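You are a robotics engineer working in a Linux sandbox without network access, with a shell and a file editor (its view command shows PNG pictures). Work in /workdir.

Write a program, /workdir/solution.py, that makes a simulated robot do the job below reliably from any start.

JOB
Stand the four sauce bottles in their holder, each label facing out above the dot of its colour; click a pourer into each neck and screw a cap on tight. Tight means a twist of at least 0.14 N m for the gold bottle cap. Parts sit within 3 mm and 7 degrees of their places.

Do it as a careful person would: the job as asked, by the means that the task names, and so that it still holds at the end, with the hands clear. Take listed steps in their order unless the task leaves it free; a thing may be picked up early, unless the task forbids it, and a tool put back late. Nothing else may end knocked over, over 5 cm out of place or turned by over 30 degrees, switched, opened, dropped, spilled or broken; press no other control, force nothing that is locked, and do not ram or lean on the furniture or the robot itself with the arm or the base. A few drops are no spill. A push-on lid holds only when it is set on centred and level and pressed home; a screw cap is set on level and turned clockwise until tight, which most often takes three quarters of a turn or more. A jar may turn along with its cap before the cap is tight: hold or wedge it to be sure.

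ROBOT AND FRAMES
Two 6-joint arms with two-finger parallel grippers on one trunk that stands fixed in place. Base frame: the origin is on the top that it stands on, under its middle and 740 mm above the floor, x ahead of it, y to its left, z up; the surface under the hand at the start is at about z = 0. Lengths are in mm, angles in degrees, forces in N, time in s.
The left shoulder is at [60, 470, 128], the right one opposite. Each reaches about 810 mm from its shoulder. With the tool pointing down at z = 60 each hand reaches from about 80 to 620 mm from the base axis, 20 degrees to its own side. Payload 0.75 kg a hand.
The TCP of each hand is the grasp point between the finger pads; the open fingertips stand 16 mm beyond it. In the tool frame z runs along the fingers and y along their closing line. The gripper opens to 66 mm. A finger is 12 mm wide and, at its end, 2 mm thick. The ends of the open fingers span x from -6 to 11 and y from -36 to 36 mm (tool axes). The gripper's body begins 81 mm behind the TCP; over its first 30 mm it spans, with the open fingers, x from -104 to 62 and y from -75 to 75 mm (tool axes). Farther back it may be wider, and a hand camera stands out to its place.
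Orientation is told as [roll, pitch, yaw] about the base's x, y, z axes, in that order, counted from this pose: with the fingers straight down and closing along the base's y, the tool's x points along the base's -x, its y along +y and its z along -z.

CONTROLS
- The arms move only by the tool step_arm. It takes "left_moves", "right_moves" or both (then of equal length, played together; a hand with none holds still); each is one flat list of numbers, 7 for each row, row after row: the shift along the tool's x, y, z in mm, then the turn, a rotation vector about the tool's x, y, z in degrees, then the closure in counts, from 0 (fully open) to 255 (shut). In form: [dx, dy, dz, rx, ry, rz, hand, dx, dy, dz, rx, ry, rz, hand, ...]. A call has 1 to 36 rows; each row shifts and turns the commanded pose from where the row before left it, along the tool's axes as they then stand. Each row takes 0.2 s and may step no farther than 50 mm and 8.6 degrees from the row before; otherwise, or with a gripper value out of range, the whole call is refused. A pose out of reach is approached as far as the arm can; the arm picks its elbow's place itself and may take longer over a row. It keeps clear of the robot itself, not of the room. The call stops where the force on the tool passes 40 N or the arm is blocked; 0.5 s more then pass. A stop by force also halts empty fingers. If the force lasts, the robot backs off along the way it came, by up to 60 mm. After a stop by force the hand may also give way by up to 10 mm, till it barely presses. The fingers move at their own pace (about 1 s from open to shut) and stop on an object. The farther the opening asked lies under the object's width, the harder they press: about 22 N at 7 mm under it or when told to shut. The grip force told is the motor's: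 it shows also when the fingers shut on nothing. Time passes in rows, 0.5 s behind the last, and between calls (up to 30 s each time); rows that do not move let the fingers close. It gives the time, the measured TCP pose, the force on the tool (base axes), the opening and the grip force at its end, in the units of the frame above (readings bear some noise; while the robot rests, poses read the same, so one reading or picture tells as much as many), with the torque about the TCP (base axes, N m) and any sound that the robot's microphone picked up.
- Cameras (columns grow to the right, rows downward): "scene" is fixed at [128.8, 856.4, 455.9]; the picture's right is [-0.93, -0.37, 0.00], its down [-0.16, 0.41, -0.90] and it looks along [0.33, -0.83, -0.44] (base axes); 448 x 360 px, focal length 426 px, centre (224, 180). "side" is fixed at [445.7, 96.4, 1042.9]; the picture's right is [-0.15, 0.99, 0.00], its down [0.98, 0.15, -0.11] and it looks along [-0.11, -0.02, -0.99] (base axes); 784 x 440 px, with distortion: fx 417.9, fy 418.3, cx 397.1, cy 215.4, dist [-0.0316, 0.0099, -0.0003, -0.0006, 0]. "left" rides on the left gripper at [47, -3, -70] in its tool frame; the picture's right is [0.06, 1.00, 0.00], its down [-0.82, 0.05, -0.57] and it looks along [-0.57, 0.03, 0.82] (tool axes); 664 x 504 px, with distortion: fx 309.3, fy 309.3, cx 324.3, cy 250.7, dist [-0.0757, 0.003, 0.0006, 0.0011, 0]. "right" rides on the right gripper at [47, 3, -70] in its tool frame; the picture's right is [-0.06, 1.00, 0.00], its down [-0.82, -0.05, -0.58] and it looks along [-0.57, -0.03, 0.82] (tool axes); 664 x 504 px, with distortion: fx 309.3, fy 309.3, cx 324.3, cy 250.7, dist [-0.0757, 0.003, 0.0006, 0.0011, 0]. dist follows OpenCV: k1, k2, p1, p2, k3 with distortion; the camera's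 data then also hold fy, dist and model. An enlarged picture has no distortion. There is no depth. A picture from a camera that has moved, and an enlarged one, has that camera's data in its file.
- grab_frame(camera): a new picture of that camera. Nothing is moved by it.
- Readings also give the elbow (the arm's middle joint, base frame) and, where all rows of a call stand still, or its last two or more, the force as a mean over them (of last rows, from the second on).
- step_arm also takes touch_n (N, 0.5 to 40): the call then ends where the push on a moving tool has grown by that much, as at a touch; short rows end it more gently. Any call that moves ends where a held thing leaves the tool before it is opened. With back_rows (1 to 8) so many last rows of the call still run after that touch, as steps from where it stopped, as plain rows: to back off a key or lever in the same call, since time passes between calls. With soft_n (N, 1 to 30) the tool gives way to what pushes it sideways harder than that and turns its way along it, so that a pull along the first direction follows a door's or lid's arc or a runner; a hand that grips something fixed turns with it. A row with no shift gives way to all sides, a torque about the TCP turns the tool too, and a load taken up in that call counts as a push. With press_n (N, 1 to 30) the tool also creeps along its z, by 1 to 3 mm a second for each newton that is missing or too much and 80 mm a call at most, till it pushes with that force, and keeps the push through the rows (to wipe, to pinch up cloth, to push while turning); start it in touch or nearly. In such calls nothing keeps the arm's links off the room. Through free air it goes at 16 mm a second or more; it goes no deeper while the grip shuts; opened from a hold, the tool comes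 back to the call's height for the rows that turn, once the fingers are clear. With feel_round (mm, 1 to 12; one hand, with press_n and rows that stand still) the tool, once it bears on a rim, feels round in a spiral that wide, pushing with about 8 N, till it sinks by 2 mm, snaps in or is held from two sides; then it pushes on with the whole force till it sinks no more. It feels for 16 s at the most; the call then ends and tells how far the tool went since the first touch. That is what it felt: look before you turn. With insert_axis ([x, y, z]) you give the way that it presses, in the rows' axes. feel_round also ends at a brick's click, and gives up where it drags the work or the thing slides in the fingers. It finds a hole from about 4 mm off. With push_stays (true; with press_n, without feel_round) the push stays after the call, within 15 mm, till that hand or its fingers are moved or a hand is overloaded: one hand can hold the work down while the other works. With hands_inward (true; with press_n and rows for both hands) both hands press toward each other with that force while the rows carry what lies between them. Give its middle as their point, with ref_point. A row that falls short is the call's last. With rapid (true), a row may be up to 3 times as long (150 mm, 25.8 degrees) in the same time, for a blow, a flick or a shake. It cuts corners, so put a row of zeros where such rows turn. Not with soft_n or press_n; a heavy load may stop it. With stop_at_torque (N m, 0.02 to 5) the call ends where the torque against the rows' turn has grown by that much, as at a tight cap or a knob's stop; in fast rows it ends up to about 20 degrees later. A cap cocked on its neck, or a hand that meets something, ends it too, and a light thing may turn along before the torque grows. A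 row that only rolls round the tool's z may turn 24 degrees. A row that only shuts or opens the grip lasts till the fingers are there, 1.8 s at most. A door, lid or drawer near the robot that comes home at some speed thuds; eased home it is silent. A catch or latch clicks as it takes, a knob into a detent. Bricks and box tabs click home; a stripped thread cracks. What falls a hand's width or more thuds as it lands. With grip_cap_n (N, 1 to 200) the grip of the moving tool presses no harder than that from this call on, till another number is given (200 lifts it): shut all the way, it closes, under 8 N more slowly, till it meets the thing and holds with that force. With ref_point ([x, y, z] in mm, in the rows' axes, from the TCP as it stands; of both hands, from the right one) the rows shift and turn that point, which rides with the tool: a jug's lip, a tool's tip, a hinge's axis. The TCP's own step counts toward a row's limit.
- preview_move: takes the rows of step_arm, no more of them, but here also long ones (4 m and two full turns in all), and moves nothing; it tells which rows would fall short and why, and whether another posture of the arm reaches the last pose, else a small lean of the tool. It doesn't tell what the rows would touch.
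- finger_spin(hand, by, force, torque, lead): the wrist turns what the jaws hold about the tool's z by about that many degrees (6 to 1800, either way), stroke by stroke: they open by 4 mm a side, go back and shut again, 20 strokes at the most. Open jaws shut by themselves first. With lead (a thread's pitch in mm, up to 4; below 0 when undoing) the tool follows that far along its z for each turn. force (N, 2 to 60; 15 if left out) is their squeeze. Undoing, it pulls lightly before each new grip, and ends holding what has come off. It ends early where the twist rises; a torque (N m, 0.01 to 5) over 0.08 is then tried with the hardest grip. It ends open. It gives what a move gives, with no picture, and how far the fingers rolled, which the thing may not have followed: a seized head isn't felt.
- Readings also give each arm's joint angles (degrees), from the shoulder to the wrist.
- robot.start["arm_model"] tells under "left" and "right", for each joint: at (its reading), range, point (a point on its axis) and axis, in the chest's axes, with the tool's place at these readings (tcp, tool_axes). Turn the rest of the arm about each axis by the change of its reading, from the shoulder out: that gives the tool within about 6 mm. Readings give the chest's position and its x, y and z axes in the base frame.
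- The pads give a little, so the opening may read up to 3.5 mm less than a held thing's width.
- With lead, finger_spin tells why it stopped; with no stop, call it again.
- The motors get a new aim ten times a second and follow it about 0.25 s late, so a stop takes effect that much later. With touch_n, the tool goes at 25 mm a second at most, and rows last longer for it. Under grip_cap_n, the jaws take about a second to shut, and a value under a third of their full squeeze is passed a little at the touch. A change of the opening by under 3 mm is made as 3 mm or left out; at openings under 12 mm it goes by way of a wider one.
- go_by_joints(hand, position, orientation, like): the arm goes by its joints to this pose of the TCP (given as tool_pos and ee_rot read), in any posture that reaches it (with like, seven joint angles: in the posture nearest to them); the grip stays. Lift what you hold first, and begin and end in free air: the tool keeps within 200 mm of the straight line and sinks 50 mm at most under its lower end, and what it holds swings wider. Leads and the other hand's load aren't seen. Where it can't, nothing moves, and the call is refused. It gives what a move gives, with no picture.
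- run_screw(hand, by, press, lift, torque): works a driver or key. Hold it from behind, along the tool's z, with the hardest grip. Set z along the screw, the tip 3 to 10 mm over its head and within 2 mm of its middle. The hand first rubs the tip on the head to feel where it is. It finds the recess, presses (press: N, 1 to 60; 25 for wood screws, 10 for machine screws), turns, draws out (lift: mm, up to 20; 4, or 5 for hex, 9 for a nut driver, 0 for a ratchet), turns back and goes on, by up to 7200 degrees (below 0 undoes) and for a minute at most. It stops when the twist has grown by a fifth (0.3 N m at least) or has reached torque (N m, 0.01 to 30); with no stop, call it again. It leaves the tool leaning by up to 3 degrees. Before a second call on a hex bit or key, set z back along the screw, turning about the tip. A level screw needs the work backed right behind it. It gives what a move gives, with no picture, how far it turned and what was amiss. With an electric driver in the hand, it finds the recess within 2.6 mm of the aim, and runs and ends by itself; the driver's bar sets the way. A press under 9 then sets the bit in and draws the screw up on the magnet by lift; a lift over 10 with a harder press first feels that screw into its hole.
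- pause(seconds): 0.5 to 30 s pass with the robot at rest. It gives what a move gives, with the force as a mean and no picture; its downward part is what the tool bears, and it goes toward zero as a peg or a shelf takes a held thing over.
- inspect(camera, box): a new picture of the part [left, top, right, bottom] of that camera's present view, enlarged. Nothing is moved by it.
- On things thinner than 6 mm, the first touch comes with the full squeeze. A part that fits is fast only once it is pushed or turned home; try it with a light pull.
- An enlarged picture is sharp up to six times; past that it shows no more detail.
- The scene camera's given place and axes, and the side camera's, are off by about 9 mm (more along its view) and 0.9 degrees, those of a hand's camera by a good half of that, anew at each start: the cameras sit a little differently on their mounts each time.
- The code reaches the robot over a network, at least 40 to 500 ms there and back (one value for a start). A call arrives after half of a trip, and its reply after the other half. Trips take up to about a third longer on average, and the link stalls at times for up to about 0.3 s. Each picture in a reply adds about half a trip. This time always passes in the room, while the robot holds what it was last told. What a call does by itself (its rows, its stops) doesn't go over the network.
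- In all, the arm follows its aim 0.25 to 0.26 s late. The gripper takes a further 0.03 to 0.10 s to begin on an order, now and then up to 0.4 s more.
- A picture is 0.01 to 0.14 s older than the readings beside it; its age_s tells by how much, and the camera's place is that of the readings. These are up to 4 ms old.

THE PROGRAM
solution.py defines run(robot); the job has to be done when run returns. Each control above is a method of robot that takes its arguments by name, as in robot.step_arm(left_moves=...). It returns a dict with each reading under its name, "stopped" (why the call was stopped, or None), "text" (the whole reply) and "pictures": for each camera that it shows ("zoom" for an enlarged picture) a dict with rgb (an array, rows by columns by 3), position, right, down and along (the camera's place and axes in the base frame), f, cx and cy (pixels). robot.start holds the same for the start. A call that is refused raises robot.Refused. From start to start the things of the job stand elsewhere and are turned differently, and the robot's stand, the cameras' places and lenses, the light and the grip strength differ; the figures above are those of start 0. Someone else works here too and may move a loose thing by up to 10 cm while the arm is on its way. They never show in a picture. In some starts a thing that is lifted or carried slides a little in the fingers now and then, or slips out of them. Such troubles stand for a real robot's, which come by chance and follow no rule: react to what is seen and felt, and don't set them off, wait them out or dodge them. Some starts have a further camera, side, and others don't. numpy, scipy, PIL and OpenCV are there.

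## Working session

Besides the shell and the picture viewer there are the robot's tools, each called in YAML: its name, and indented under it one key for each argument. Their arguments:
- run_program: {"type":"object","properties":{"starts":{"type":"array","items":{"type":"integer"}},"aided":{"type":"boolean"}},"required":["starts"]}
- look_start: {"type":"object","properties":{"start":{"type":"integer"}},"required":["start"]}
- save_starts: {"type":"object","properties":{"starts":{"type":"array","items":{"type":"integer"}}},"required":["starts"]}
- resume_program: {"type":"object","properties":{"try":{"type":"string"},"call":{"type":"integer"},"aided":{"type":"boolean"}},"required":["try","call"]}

Start 0 reads:
clock: 0.0
left_tool_pos: [286.3, 209.2, 287.0]
left_ee_rot: [0.4, 0.1, 0.0]
left_force: [-0.4, 0.3, 0.6]
left_ft_torque: [-0.02, -0.01, 0.03]
left_grip_width: 66.0
left_grasp_force: 0.0
left_joint angles: [49.1, -1.4, 0.0, 80.4, -0.1, 101.4, 49.1]
left_elbow: [93.9, 430.1, 429.2]
right_tool_pos: [279.6, -78.3, 271.9]
right_ee_rot: [-0.7, 0.4, 0.1]
right_force: [0.1, 0.3, 1.0]
right_ft_torque: [-0.05, 0.04, -0.01]
right_grip_width: 66.0
right_grasp_force: 0.0
right_joint angles: [60.7, 21.2, 0.0, 52.2, 0.0, 107.3, 60.6]
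right_elbow: [140.0, -327.1, 385.9]
chest position: [-0.1, 0.1, 128.0]
chest axes: [[1.0, 0.0, 0.0], [0.0, 1.0, 0.0], [0.0, 0.0, 1.0]]
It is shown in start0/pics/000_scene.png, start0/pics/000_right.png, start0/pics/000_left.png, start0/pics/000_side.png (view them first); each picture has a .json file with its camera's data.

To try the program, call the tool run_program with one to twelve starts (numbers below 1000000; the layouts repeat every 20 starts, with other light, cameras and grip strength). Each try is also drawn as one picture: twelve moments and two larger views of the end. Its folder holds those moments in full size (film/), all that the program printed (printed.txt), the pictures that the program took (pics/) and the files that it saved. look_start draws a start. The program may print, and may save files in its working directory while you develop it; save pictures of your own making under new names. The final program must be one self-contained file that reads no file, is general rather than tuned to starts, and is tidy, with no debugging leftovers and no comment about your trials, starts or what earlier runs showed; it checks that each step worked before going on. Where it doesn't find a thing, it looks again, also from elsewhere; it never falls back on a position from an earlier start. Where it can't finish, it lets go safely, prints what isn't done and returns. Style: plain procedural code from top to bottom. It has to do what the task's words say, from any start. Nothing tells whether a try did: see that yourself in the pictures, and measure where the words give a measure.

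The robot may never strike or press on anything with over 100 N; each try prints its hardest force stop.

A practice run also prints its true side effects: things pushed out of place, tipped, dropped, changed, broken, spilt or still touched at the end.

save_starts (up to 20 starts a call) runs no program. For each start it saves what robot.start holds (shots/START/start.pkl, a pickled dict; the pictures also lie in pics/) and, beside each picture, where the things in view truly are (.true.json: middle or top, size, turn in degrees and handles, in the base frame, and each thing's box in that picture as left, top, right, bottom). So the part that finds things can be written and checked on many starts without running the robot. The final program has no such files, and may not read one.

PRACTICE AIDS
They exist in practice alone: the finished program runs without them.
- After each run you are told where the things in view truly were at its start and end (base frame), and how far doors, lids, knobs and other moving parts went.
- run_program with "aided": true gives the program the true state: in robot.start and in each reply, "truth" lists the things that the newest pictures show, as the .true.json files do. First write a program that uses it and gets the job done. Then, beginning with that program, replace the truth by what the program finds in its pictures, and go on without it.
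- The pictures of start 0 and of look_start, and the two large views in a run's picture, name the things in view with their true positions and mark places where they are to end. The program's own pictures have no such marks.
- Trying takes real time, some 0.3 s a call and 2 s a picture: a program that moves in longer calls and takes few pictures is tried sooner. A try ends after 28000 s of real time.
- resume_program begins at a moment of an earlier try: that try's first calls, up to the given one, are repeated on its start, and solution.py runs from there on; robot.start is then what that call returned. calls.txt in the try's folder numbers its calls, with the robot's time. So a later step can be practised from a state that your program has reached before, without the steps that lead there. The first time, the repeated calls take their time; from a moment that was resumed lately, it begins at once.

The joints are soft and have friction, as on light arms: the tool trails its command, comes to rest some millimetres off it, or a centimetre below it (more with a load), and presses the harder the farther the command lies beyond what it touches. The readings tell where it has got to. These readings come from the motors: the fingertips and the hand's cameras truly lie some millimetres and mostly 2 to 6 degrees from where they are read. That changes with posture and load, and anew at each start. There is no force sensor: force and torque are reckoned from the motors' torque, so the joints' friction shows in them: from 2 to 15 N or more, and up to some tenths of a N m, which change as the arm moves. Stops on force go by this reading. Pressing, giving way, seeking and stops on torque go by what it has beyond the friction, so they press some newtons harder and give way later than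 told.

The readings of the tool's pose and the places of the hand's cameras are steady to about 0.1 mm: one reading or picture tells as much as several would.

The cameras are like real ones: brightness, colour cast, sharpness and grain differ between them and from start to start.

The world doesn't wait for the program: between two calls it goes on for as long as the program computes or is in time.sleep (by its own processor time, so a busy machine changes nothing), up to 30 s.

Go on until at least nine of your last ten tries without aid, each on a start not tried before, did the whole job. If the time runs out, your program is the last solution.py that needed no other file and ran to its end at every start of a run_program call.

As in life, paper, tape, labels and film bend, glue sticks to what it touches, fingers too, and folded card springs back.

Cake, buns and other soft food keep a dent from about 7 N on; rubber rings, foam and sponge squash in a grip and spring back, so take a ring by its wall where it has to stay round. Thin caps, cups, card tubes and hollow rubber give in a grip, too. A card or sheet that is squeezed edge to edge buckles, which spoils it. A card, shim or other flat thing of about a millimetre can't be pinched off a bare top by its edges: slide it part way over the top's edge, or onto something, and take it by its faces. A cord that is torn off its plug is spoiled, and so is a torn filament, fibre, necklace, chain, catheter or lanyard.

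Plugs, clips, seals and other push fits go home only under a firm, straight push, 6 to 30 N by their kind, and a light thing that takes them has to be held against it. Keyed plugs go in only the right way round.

```bash
cd /workdir; ls -laR . | head -50; nproc; free -g; python3 -V; pip list 2>/dev/null | head -50
```

```text
.:
total 16
drwxr-xr-x  4 agent agent 4096 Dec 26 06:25 .
drwxr-xr-x 22 root  root  4096 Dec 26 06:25 ..
drwxr-xr-x  2 agent agent 4096 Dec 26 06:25 pics
drwxr-xr-x  3 agent agent 4096 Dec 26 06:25 start0

./pics:
total 8
drwxr-xr-x 2 agent agent 4096 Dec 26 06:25 .
drwxr-xr-x 4 agent agent 4096 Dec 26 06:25 ..

./start0:
total 12
drwxr-xr-x 3 agent agent 4096 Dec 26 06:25 .
drwxr-xr-x 4 agent agent 4096 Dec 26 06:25 ..
drwxr-xr-x 2 agent agent 4096 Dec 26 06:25 pics

./start0/pics:
total 1480
drwxr-xr-x 2 agent agent   4096 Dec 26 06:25 .
drwxr-xr-x 3 agent agent   4096 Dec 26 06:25 ..
-rw-r--r-- 1 agent agent    270 Jan  1  1970 000_left.json
-rw-r--r-- 1 agent agent 429338 Jan  1  1970 000_left.png
-rw-r--r-- 1 agent agent    274 Jan  1  1970 000_right.json
-rw-r--r-- 1 agent agent 384364 Jan  1  1970 000_right.png
-rw-r--r-- 1 agent agent    196 Jan  1  1970 000_scene.json
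-rw-r--r-- 1 agent agent 226036 Jan  1  1970 000_scene.png
-rw-r--r-- 1 agent agent    274 Jan  1  1970 000_side.json
-rw-r--r-- 1 agent agent 443861 Jan  1  1970 000_side.png
2
               total        used        free      shared  buff/cache   available
Mem:               3           0           3           0           0           3
Swap:              0           0           0
Python 3.13.15
```

View /workdir/start0/pics/000_scene.png

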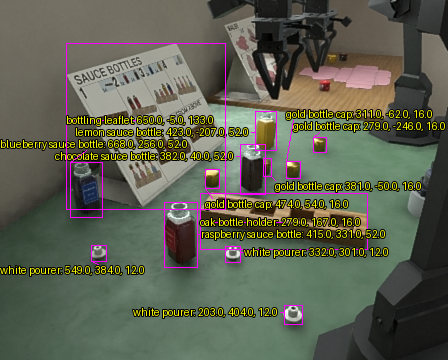

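View /workdir/start0/pics/000_right.png

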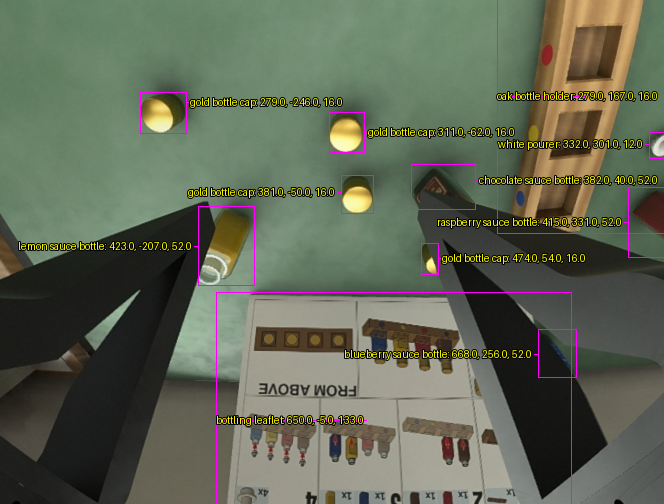

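View /workdir/start0/pics/000_left.png

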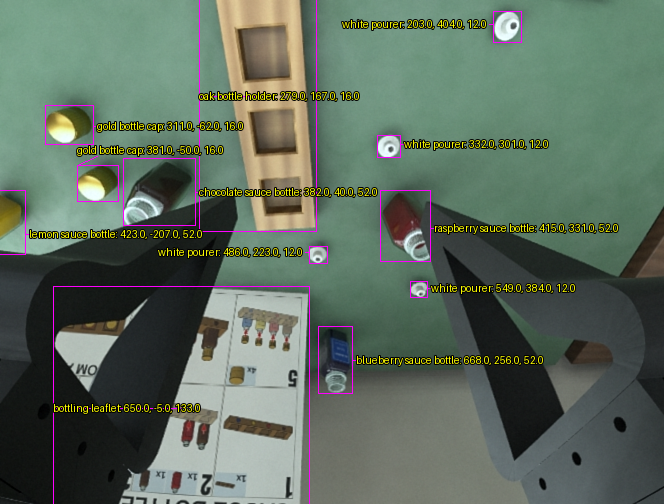

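View /workdir/start0/pics/000_side.png

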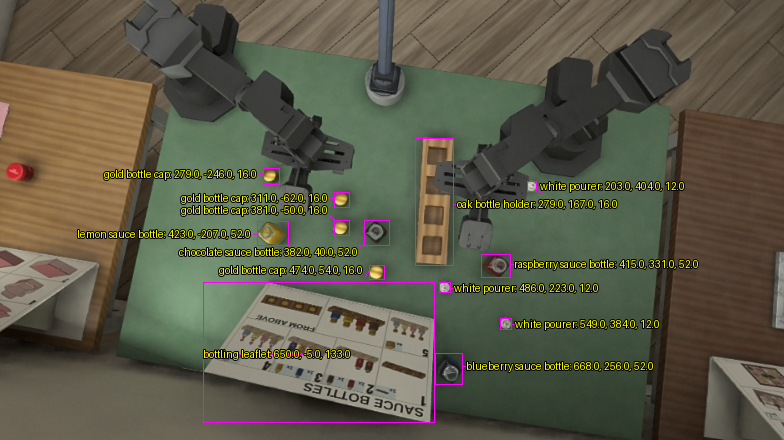

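save_starts:
  starts: [0,1,2,3,4,5,6,7,8,9,10,11,12,13,14,15,16,17,18,19]

```text
shots/0: start.pkl, pics/000_scene.true.json, pics/000_right.true.json, pics/000_left.true.json, pics/000_side.true.json
shots/1: start.pkl, pics/000_scene.true.json, pics/000_right.true.json, pics/000_left.true.json, pics/000_side.true.json
shots/2: start.pkl, pics/000_scene.true.json, pics/000_right.true.json, pics/000_left.true.json, pics/000_side.true.json
shots/3: start.pkl, pics/000_scene.true.json, pics/000_right.true.json, pics/000_left.true.json, pics/000_side.true.json
shots/4: start.pkl, pics/000_scene.true.json, pics/000_right.true.json, pics/000_left.true.json, pics/000_side.true.json
shots/5: start.pkl, pics/000_scene.true.json, pics/000_right.true.json, pics/000_left.true.json, pics/000_side.true.json
shots/6: start.pkl, pics/000_scene.true.json, pics/000_right.true.json, pics/000_left.true.json, pics/000_side.true.json
shots/7: start.pkl, pics/000_scene.true.json, pics/000_right.true.json, pics/000_left.true.json, pics/000_side.true.json
shots/8: start.pkl, pics/000_scene.true.json, pics/000_right.true.json, pics/000_left.true.json, pics/000_side.true.json
shots/9: start.pkl, pics/000_scene.true.json, pics/000_right.true.json, pics/000_left.true.json, pics/000_side.true.json
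shots/10: start.pkl, pics/000_scene.true.json, pics/000_right.true.json, pics/000_left.true.json, pics/000_side.true.json
shots/11: start.pkl, pics/000_scene.true.json, pics/000_right.true.json, pics/000_left.true.json, pics/000_side.true.json
shots/12: start.pkl, pics/000_scene.true.json, pics/000_right.true.json, pics/000_left.true.json, pics/000_side.true.json
shots/13: start.pkl, pics/000_scene.true.json, pics/000_right.true.json, pics/000_left.true.json, pics/000_side.true.json
shots/14: start.pkl, pics/000_scene.true.json, pics/000_right.true.json, pics/000_left.true.json, pics/000_side.true.json
shots/15: start.pkl, pics/000_scene.true.json, pics/000_right.true.json, pics/000_left.true.json, pics/000_side.true.json
shots/16: start.pkl, pics/000_scene.true.json, pics/000_right.true.json, pics/000_left.true.json, pics/000_side.true.json
shots/17: start.pkl, pics/000_scene.true.json, pics/000_right.true.json, pics/000_left.true.json, pics/000_side.true.json
shots/18: start.pkl, pics/000_scene.true.json, pics/000_right.true.json, pics/000_left.true.json, pics/000_side.true.json
shots/19: start.pkl, pics/000_scene.true.json, pics/000_right.true.json, pics/000_left.true.json, pics/000_side.true.json
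```

```bash
cd /workdir; for f in start0/pics/*.json; do echo $f; cat $f; echo; done; python3 -c "
import numpy, scipy, PIL, cv2
print(numpy.__version__, scipy.__version__, PIL.__version__, cv2.__version__)"; python3 -m pip list 2>/dev/null; python3 -c "help('modules')" 2>/dev/null | tail -100; which gcc g++ cc clang
```

```text
start0/pics/000_left.json
{"position": [240.7, 207.1, 356.1], "right": [-0.0596, 0.9982, 0.006], "down": [0.8186, 0.0454, 0.5725], "along": [0.5712, 0.039, -0.8199], "f": 309.3, "cx": 324.3, "cy": 250.7, "fy": 309.3, "dist": [-0.0757, 0.003, 0.0006, 0.0011, 0], "model": "radial", "age_s": 0.104}
start0/pics/000_right.json
{"position": [232.5, -75.2, 342.1], "right": [0.0589, 0.9981, -0.0133], "down": [0.8207, -0.0409, 0.5699], "along": [0.5683, -0.0445, -0.8216], "f": 309.3, "cx": 324.3, "cy": 250.7, "fy": 309.3, "dist": [-0.0757, 0.003, 0.0006, 0.0011, 0], "model": "radial", "age_s": 0.089}
start0/pics/000_scene.json
{"position": [128.8, 856.4, 455.9], "right": [-0.9287, -0.3709, 0.0], "down": [-0.1645, 0.4117, -0.8963], "along": [0.3325, -0.8324, -0.4434], "f": 425.5, "cx": 224.0, "cy": 180.0, "age_s": 0.079}
start0/pics/000_side.json
{"position": [445.7, 96.4, 1042.9], "right": [-0.1513, 0.9885, 0.0], "down": [0.9825, 0.1504, -0.1102], "along": [-0.109, -0.0167, -0.9939], "f": 417.9, "cx": 397.1, "cy": 215.4, "fy": 418.3, "dist": [-0.0316, 0.0099, -0.0003, -0.0006, 0], "model": "radial", "age_s": 0.106}
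2.3.5 1.16.1 12.3.0 4.12.0

Please wait a moment while I gather a list of all available modules...

OpenGL              _stat               fcntl               readline
PIL                 _statistics         filecmp             reprlib
__future__          _string             fileinput           resource
__hello__           _strptime           fnmatch             rlcompleter
__phello__          _struct             fractions           robot_link
_abc                _suggestions        fsspec              runpy
_aix_support        _symtable           ftplib              sched
_android_support    _sysconfig          functools           scipy
_apple_support      _sysconfigdata__linux_x86_64-linux-gnu gc                  secrets
_ast                _testbuffer         genericpath         select
_asyncio            _testcapi           getopt              selectors
_bisect             _testclinic         getpass             shelve
_blake2             _testclinic_limited gettext             shlex
_bz2                _testexternalinspection glfw                shutil
_codecs             _testimportmultiple glob                signal
_codecs_cn          _testinternalcapi   graphlib            site
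_codecs_hk          _testlimitedcapi    grp                 smtplib
_codecs_iso2022     _testmultiphase     gzip                socket
_codecs_jp          _testsinglephase    hashlib             socketserver
_codecs_kr          _thread             heapq               sqlite3
_codecs_tw          _threading_local    hmac                sre_compile
_collections        _tokenize           html                sre_constants
_collections_abc    _tracemalloc        http                sre_parse
_colorize           _typing             idlelib             ssl
_compat_pickle      _uuid               imaplib             stat
_compression        _warnings           importlib           statistics
_contextvars        _weakref            importlib_resources string
_csv                _weakrefset         inspect             stringprep
_ctypes             _xxtestfuzz         io                  struct
_ctypes_test        _zoneinfo           ipaddress           subprocess
_curses             abc                 itertools           symtable
_curses_panel       absl                json                sys
_datetime           antigravity         keyword             sysconfig
_dbm                argparse            linecache           syslog
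_decimal            array               locale              tabnanny
_elementtree        ast                 logging             tarfile
_functools          asyncio             lzma                tempfile
_gdbm               atexit              mailbox             termios
_hashlib            base64              marshal             test
_heapq              bdb                 math                textwrap
_imp                binascii            mimetypes           this
_interpchannels     bisect              mmap                threading
_interpqueues       builtins            modulefinder        time
_interpreters       bz2                 mujoco              timeit
_io                 cProfile            multiprocessing     tkinter
_ios_support        calendar            netrc               token
_json               cmath               ntpath              tokenize
_locale             cmd                 nturl2path          tomllib
_lsprof             code                numbers             trace
_lzma               codecs              numpy               traceback
_markupbase         codeop              opcode              tracemalloc
_md5                collections         operator            tty
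_multibytecodec     colorsys            optparse            turtle
_multiprocessing    compileall          os                  turtledemo
_opcode             concurrent          pathlib             types
_opcode_metadata    configparser        pdb                 typing
_operator           contextlib          pickle              typing_extensions
_osx_support        contextvars         pickletools         unicodedata
_pickle             copy                pkgutil             unittest
_posixshmem         copyreg             platform            urllib
_posixsubprocess    csv                 plistlib            uuid
_py_abc             ctypes              poplib              venv
_pydatetime         curses              posix               warnings
_pydecimal          cv2                 posixpath           wave
_pyio               dataclasses         pprint              weakref
_pylong             datetime            profile             webbrowser
_pyrepl             dbm                 pstats              wsgiref
_queue              decimal             pty                 xml
_random             difflib             pwd                 xmlrpc
_sha1               dis                 py_compile          xxlimited
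_sha2               doctest             pyclbr              xxlimited_35
_sha3               email               pydoc               xxsubtype
_signal             encodings           pydoc_data          zipapp
_sitebuiltins       ensurepip           pyexpat             zipfile
_socket             enum                queue               zipimport
_sqlite3            errno               quopri              zipp
_sre                etils               random              zlib
_ssl                faulthandler        re                  zoneinfo

Enter any module name to get more help.  Or, type "modules spam" to search
for modules whose name or summary contain the string "spam".
which: no gcc in (/usr/local/sbin:/usr/local/bin:/usr/sbin:/usr/bin:/sbin:/bin)
which: no g++ in (/usr/local/sbin:/usr/local/bin:/usr/sbin:/usr/bin:/sbin:/bin)
which: no cc in (/usr/local/sbin:/usr/local/bin:/usr/sbin:/usr/bin:/sbin:/bin)
which: no clang in (/usr/local/sbin:/usr/local/bin:/usr/sbin:/usr/bin:/sbin:/bin)
```

```bash
cd /workdir; ls shots/0 shots/0/pics; python3 -c "
import pickle, numpy as np, pprint
s=pickle.load(open('shots/0/start.pkl','rb'))
for k,v in s.items():
    if k=='pictures':
        for c,p in v.items(): print(c,{a:(b if a!='rgb' else b.shape) for a,b in p.items()})
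    else: print(k,':',v)
"; cat shots/0/pics/000_side.true.json
```

```text
shots/0:
pics
start.pkl

shots/0/pics:
000_left.json
000_left.png
000_left.true.json
000_right.json
000_right.png
000_right.true.json
000_scene.json
000_scene.png
000_scene.true.json
000_side.json
000_side.png
000_side.true.json
stopped : None
text : clock: 0.0
left_tool_pos: [286.3, 209.2, 287.0]
left_ee_rot: [0.4, 0.1, 0.0]
left_force: [-0.4, 0.3, 0.6]
left_ft_torque: [-0.02, -0.01, 0.03]
left_grip_width: 66.0
left_grasp_force: 0.0
left_joint angles: [49.1, -1.4, 0.0, 80.4, -0.1, 101.4, 49.1]
left_elbow: [93.9, 430.1, 429.2]
right_tool_pos: [279.6, -78.3, 271.9]
right_ee_rot: [-0.7, 0.4, 0.1]
right_force: [0.1, 0.3, 1.0]
right_ft_torque: [-0.05, 0.04, -0.01]
right_grip_width: 66.0
right_grasp_force: 0.0
right_joint angles: [60.7, 21.2, 0.0, 52.2, 0.0, 107.3, 60.6]
right_elbow: [140.0, -327.1, 385.9]
chest position: [-0.1, 0.1, 128.0]
chest axes: [[1.0, 0.0, 0.0], [0.0, 1.0, 0.0], [0.0, 0.0, 1.0]]
clock : 0.0
left_tool_pos : [286.3, 209.2, 287.0]
left_ee_rot : [0.4, 0.1, 0.0]
left_force : [-0.4, 0.3, 0.6]
left_ft_torque : [-0.02, -0.01, 0.03]
left_grip_width : 66.0
left_grasp_force : 0.0
left_joint angles : [49.1, -1.4, 0.0, 80.4, -0.1, 101.4, 49.1]
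left_elbow : [93.9, 430.1, 429.2]
right_tool_pos : [279.6, -78.3, 271.9]
right_ee_rot : [-0.7, 0.4, 0.1]
right_force : [0.1, 0.3, 1.0]
right_ft_torque : [-0.05, 0.04, -0.01]
right_grip_width : 66.0
right_grasp_force : 0.0
right_joint angles : [60.7, 21.2, 0.0, 52.2, 0.0, 107.3, 60.6]
right_elbow : [140.0, -327.1, 385.9]
chest position : [-0.1, 0.1, 128.0]
chest axes : [[1.0, 0.0, 0.0], [0.0, 1.0, 0.0], [0.0, 0.0, 1.0]]
scene {'position': array([128.8, 856.4, 455.9]), 'right': array([-0.9287, -0.3709,  0.    ]), 'down': array([-0.1645,  0.4117, -0.8963]), 'along': array([ 0.3325, -0.8324, -0.4434]), 'f': 425.5, 'cx': 224.0, 'cy': 180.0, 'age_s': 0.079, 'rgb': (360, 448, 3)}
right {'position': array([232.5, -75.2, 342.1]), 'right': array([ 0.0589,  0.9981, -0.0133]), 'down': array([ 0.8207, -0.0409,  0.5699]), 'along': array([ 0.5683, -0.0445, -0.8216]), 'f': 309.3, 'cx': 324.3, 'cy': 250.7, 'fy': 309.3, 'dist': array([-0.0757,  0.003 ,  0.0006,  0.0011,  0.    ]), 'model': 'radial', 'age_s': 0.089, 'rgb': (504, 664, 3)}
left {'position': array([240.7, 207.1, 356.1]), 'right': array([-0.0596,  0.9982,  0.006 ]), 'down': array([0.8186, 0.0454, 0.5725]), 'along': array([ 0.5712,  0.039 , -0.8199]), 'f': 309.3, 'cx': 324.3, 'cy': 250.7, 'fy': 309.3, 'dist': array([-0.0757,  0.003 ,  0.0006,  0.0011,  0.    ]), 'model': 'radial', 'age_s': 0.104, 'rgb': (504, 664, 3)}
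side {'position': array([ 445.7,   96.4, 1042.9]), 'right': array([-0.1513,  0.9885,  0.    ]), 'down': array([ 0.9825,  0.1504, -0.1102]), 'along': array([-0.109 , -0.0167, -0.9939]), 'f': 417.9, 'cx': 397.1, 'cy': 215.4, 'fy': 418.3, 'dist': array([-0.0316,  0.0099, -0.0003, -0.0006,  0.    ]), 'model': 'radial', 'age_s': 0.106, 'rgb': (440, 784, 3)}
arm_model : {'left': {'at': [49.12, -1.38, 0.0, 80.35, -0.12, 101.45, 49.09], 'range': [[-175.0, 175.0], [-104.0, 70.0], [0.0, 0.0], [2.0, 178.0], [-175.0, 175.0], [-105.0, 126.0], [-175.0, 175.0]], 'point': [[60.0, 470.0, -48.0], [60.0, 470.0, 0.0], [60.0, 470.0, 0.0], [94.2, 430.4, 301.4], [222.7, 282.0, 339.6], [287.0, 207.8, 358.8], [286.6, 208.6, 254.0]], 'axis': [[0.0, 0.0, -1.0], [0.756, 0.6545, 0.0], [0.0, 0.0, 0.0], [0.756, 0.6545, 0.0], [-0.6424, 0.7421, -0.1913], [0.7558, 0.6548, 0.0021], [0.0032, -0.007, 1.0]], 'slides': [False, False, False, False, False, False, False], 'tcp': [286.4, 209.2, 159.0], 'tool_axes': [[-1.0, -0.0007, 0.0024], [-0.0007, 1.0, 0.007], [-0.0024, 0.007, -1.0]]}, 'right': {'at': [60.74, 21.22, 0.0, 52.25, 0.02, 107.32, 60.6], 'range': [[-175.0, 175.0], [-104.0, 70.0], [0.0, 0.0], [2.0, 178.0], [-175.0, 175.0], [-105.0, 126.0], [-175.0, 175.0]], 'point': [[60.0, -470.0, -48.0], [60.0, -470.0, 0.0], [60.0, -470.0, 0.0], [140.2, -326.9, 258.1], [233.9, -159.6, 315.1], [280.8, -76.0, 343.5], [280.1, -77.2, 238.8]], 'axis': [[0.0, 0.0, 1.0], [-0.8724, 0.4888, 0.0], [0.0, 0.0, 0.0], [-0.8724, 0.4888, 0.0], [0.4686, 0.8363, 0.2846], [-0.8724, 0.4888, 0.0004], [-0.007, -0.0117, -0.9999]], 'slides': [False, False, False, False, False, False, False], 'tcp': [279.5, -78.3, 143.8], 'tool_axes': [[-1.0, -0.0016, 0.0062], [-0.0017, 0.9999, -0.0117], [-0.0062, -0.0117, -0.9999]]}}
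{"time_s": 0.0, "things": [{"name": "oak bottle holder", "centre": [279.0, 167.0, 16.0], "size": [310.0, 74.0, 32.0], "yaw": 5.0, "tilt": 0, "foot_top_z": [0.0, 32.0], "box": [415, 138, 453, 265]}, {"name": "chocolate sauce bottle", "centre": [382.0, 40.0, 52.0], "size": [43.0, 43.0, 104.0], "yaw": -35.0, "tilt": 0, "foot_top_z": [0.0, 104.0], "box": [364, 220, 389, 245]}, {"name": "raspberry sauce bottle", "centre": [415.0, 331.0, 52.0], "size": [43.0, 43.0, 104.0], "yaw": 150.0, "tilt": 0, "foot_top_z": [0.0, 104.0], "box": [481, 254, 510, 277]}, {"name": "lemon sauce bottle", "centre": [423.0, -207.0, 52.0], "size": [43.0, 43.0, 104.0], "yaw": -32.0, "tilt": 0, "foot_top_z": [0.0, 104.0], "box": [257, 221, 288, 245]}, {"name": "blueberry sauce bottle", "centre": [668.0, 256.0, 52.0], "size": [43.0, 43.0, 104.0], "yaw": -114.0, "tilt": 0, "foot_top_z": [0.0, 104.0], "box": [435, 353, 462, 384]}, {"name": "white pourer", "centre": [203.0, 404.0, 12.0], "size": [26.0, 26.0, 23.0], "yaw": -167.0, "tilt": 0, "foot_top_z": [0.0, 23.0], "box": [527, 181, 536, 191]}, {"name": "white pourer", "centre": [549.0, 384.0, 12.0], "size": [26.0, 26.0, 23.0], "yaw": 173.0, "tilt": 0, "foot_top_z": [0.0, 23.0], "box": [500, 318, 511, 329]}, {"name": "white pourer", "centre": [486.0, 223.0, 12.0], "size": [26.0, 26.0, 23.0], "yaw": 14.0, "tilt": 0, "foot_top_z": [0.0, 23.0], "box": [439, 282, 450, 292]}, {"name": "white pourer", "centre": [332.0, 301.0, 12.0], "size": [26.0, 26.0, 23.0], "yaw": -139.0, "tilt": 0, "foot_top_z": [0.0, 23.0]}, {"name": "gold bottle cap", "centre": [474.0, 54.0, 16.0], "size": [33.0, 33.0, 32.0], "yaw": 38.0, "tilt": 0, "foot_top_z": [0.0, 32.0], "box": [369, 265, 384, 279]}, {"name": "gold bottle cap", "centre": [381.0, -50.0, 16.0], "size": [33.0, 33.0, 32.0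], "yaw": 118.0, "tilt": 0, "foot_top_z": [0.0, 32.0], "box": [334, 220, 349, 235]}, {"name": "gold bottle cap", "centre": [279.0, -246.0, 16.0], "size": [33.0, 33.0, 32.0], "yaw": -43.0, "tilt": 0, "foot_top_z": [0.0, 32.0], "box": [263, 168, 279, 184]}, {"name": "gold bottle cap", "centre": [311.0, -62.0, 16.0], "size": [33.0, 33.0, 32.0], "yaw": -65.0, "tilt": 0, "foot_top_z": [0.0, 32.0], "box": [334, 192, 349, 207]}, {"name": "bottling leaflet", "centre": [650.0, -5.0, 133.0], "size": [420.0, 193.0, 265.0], "yaw": -93.0, "tilt": 0, "foot_top_z": [0.0, 265.0], "box": [203, 282, 434, 422]}]}
```

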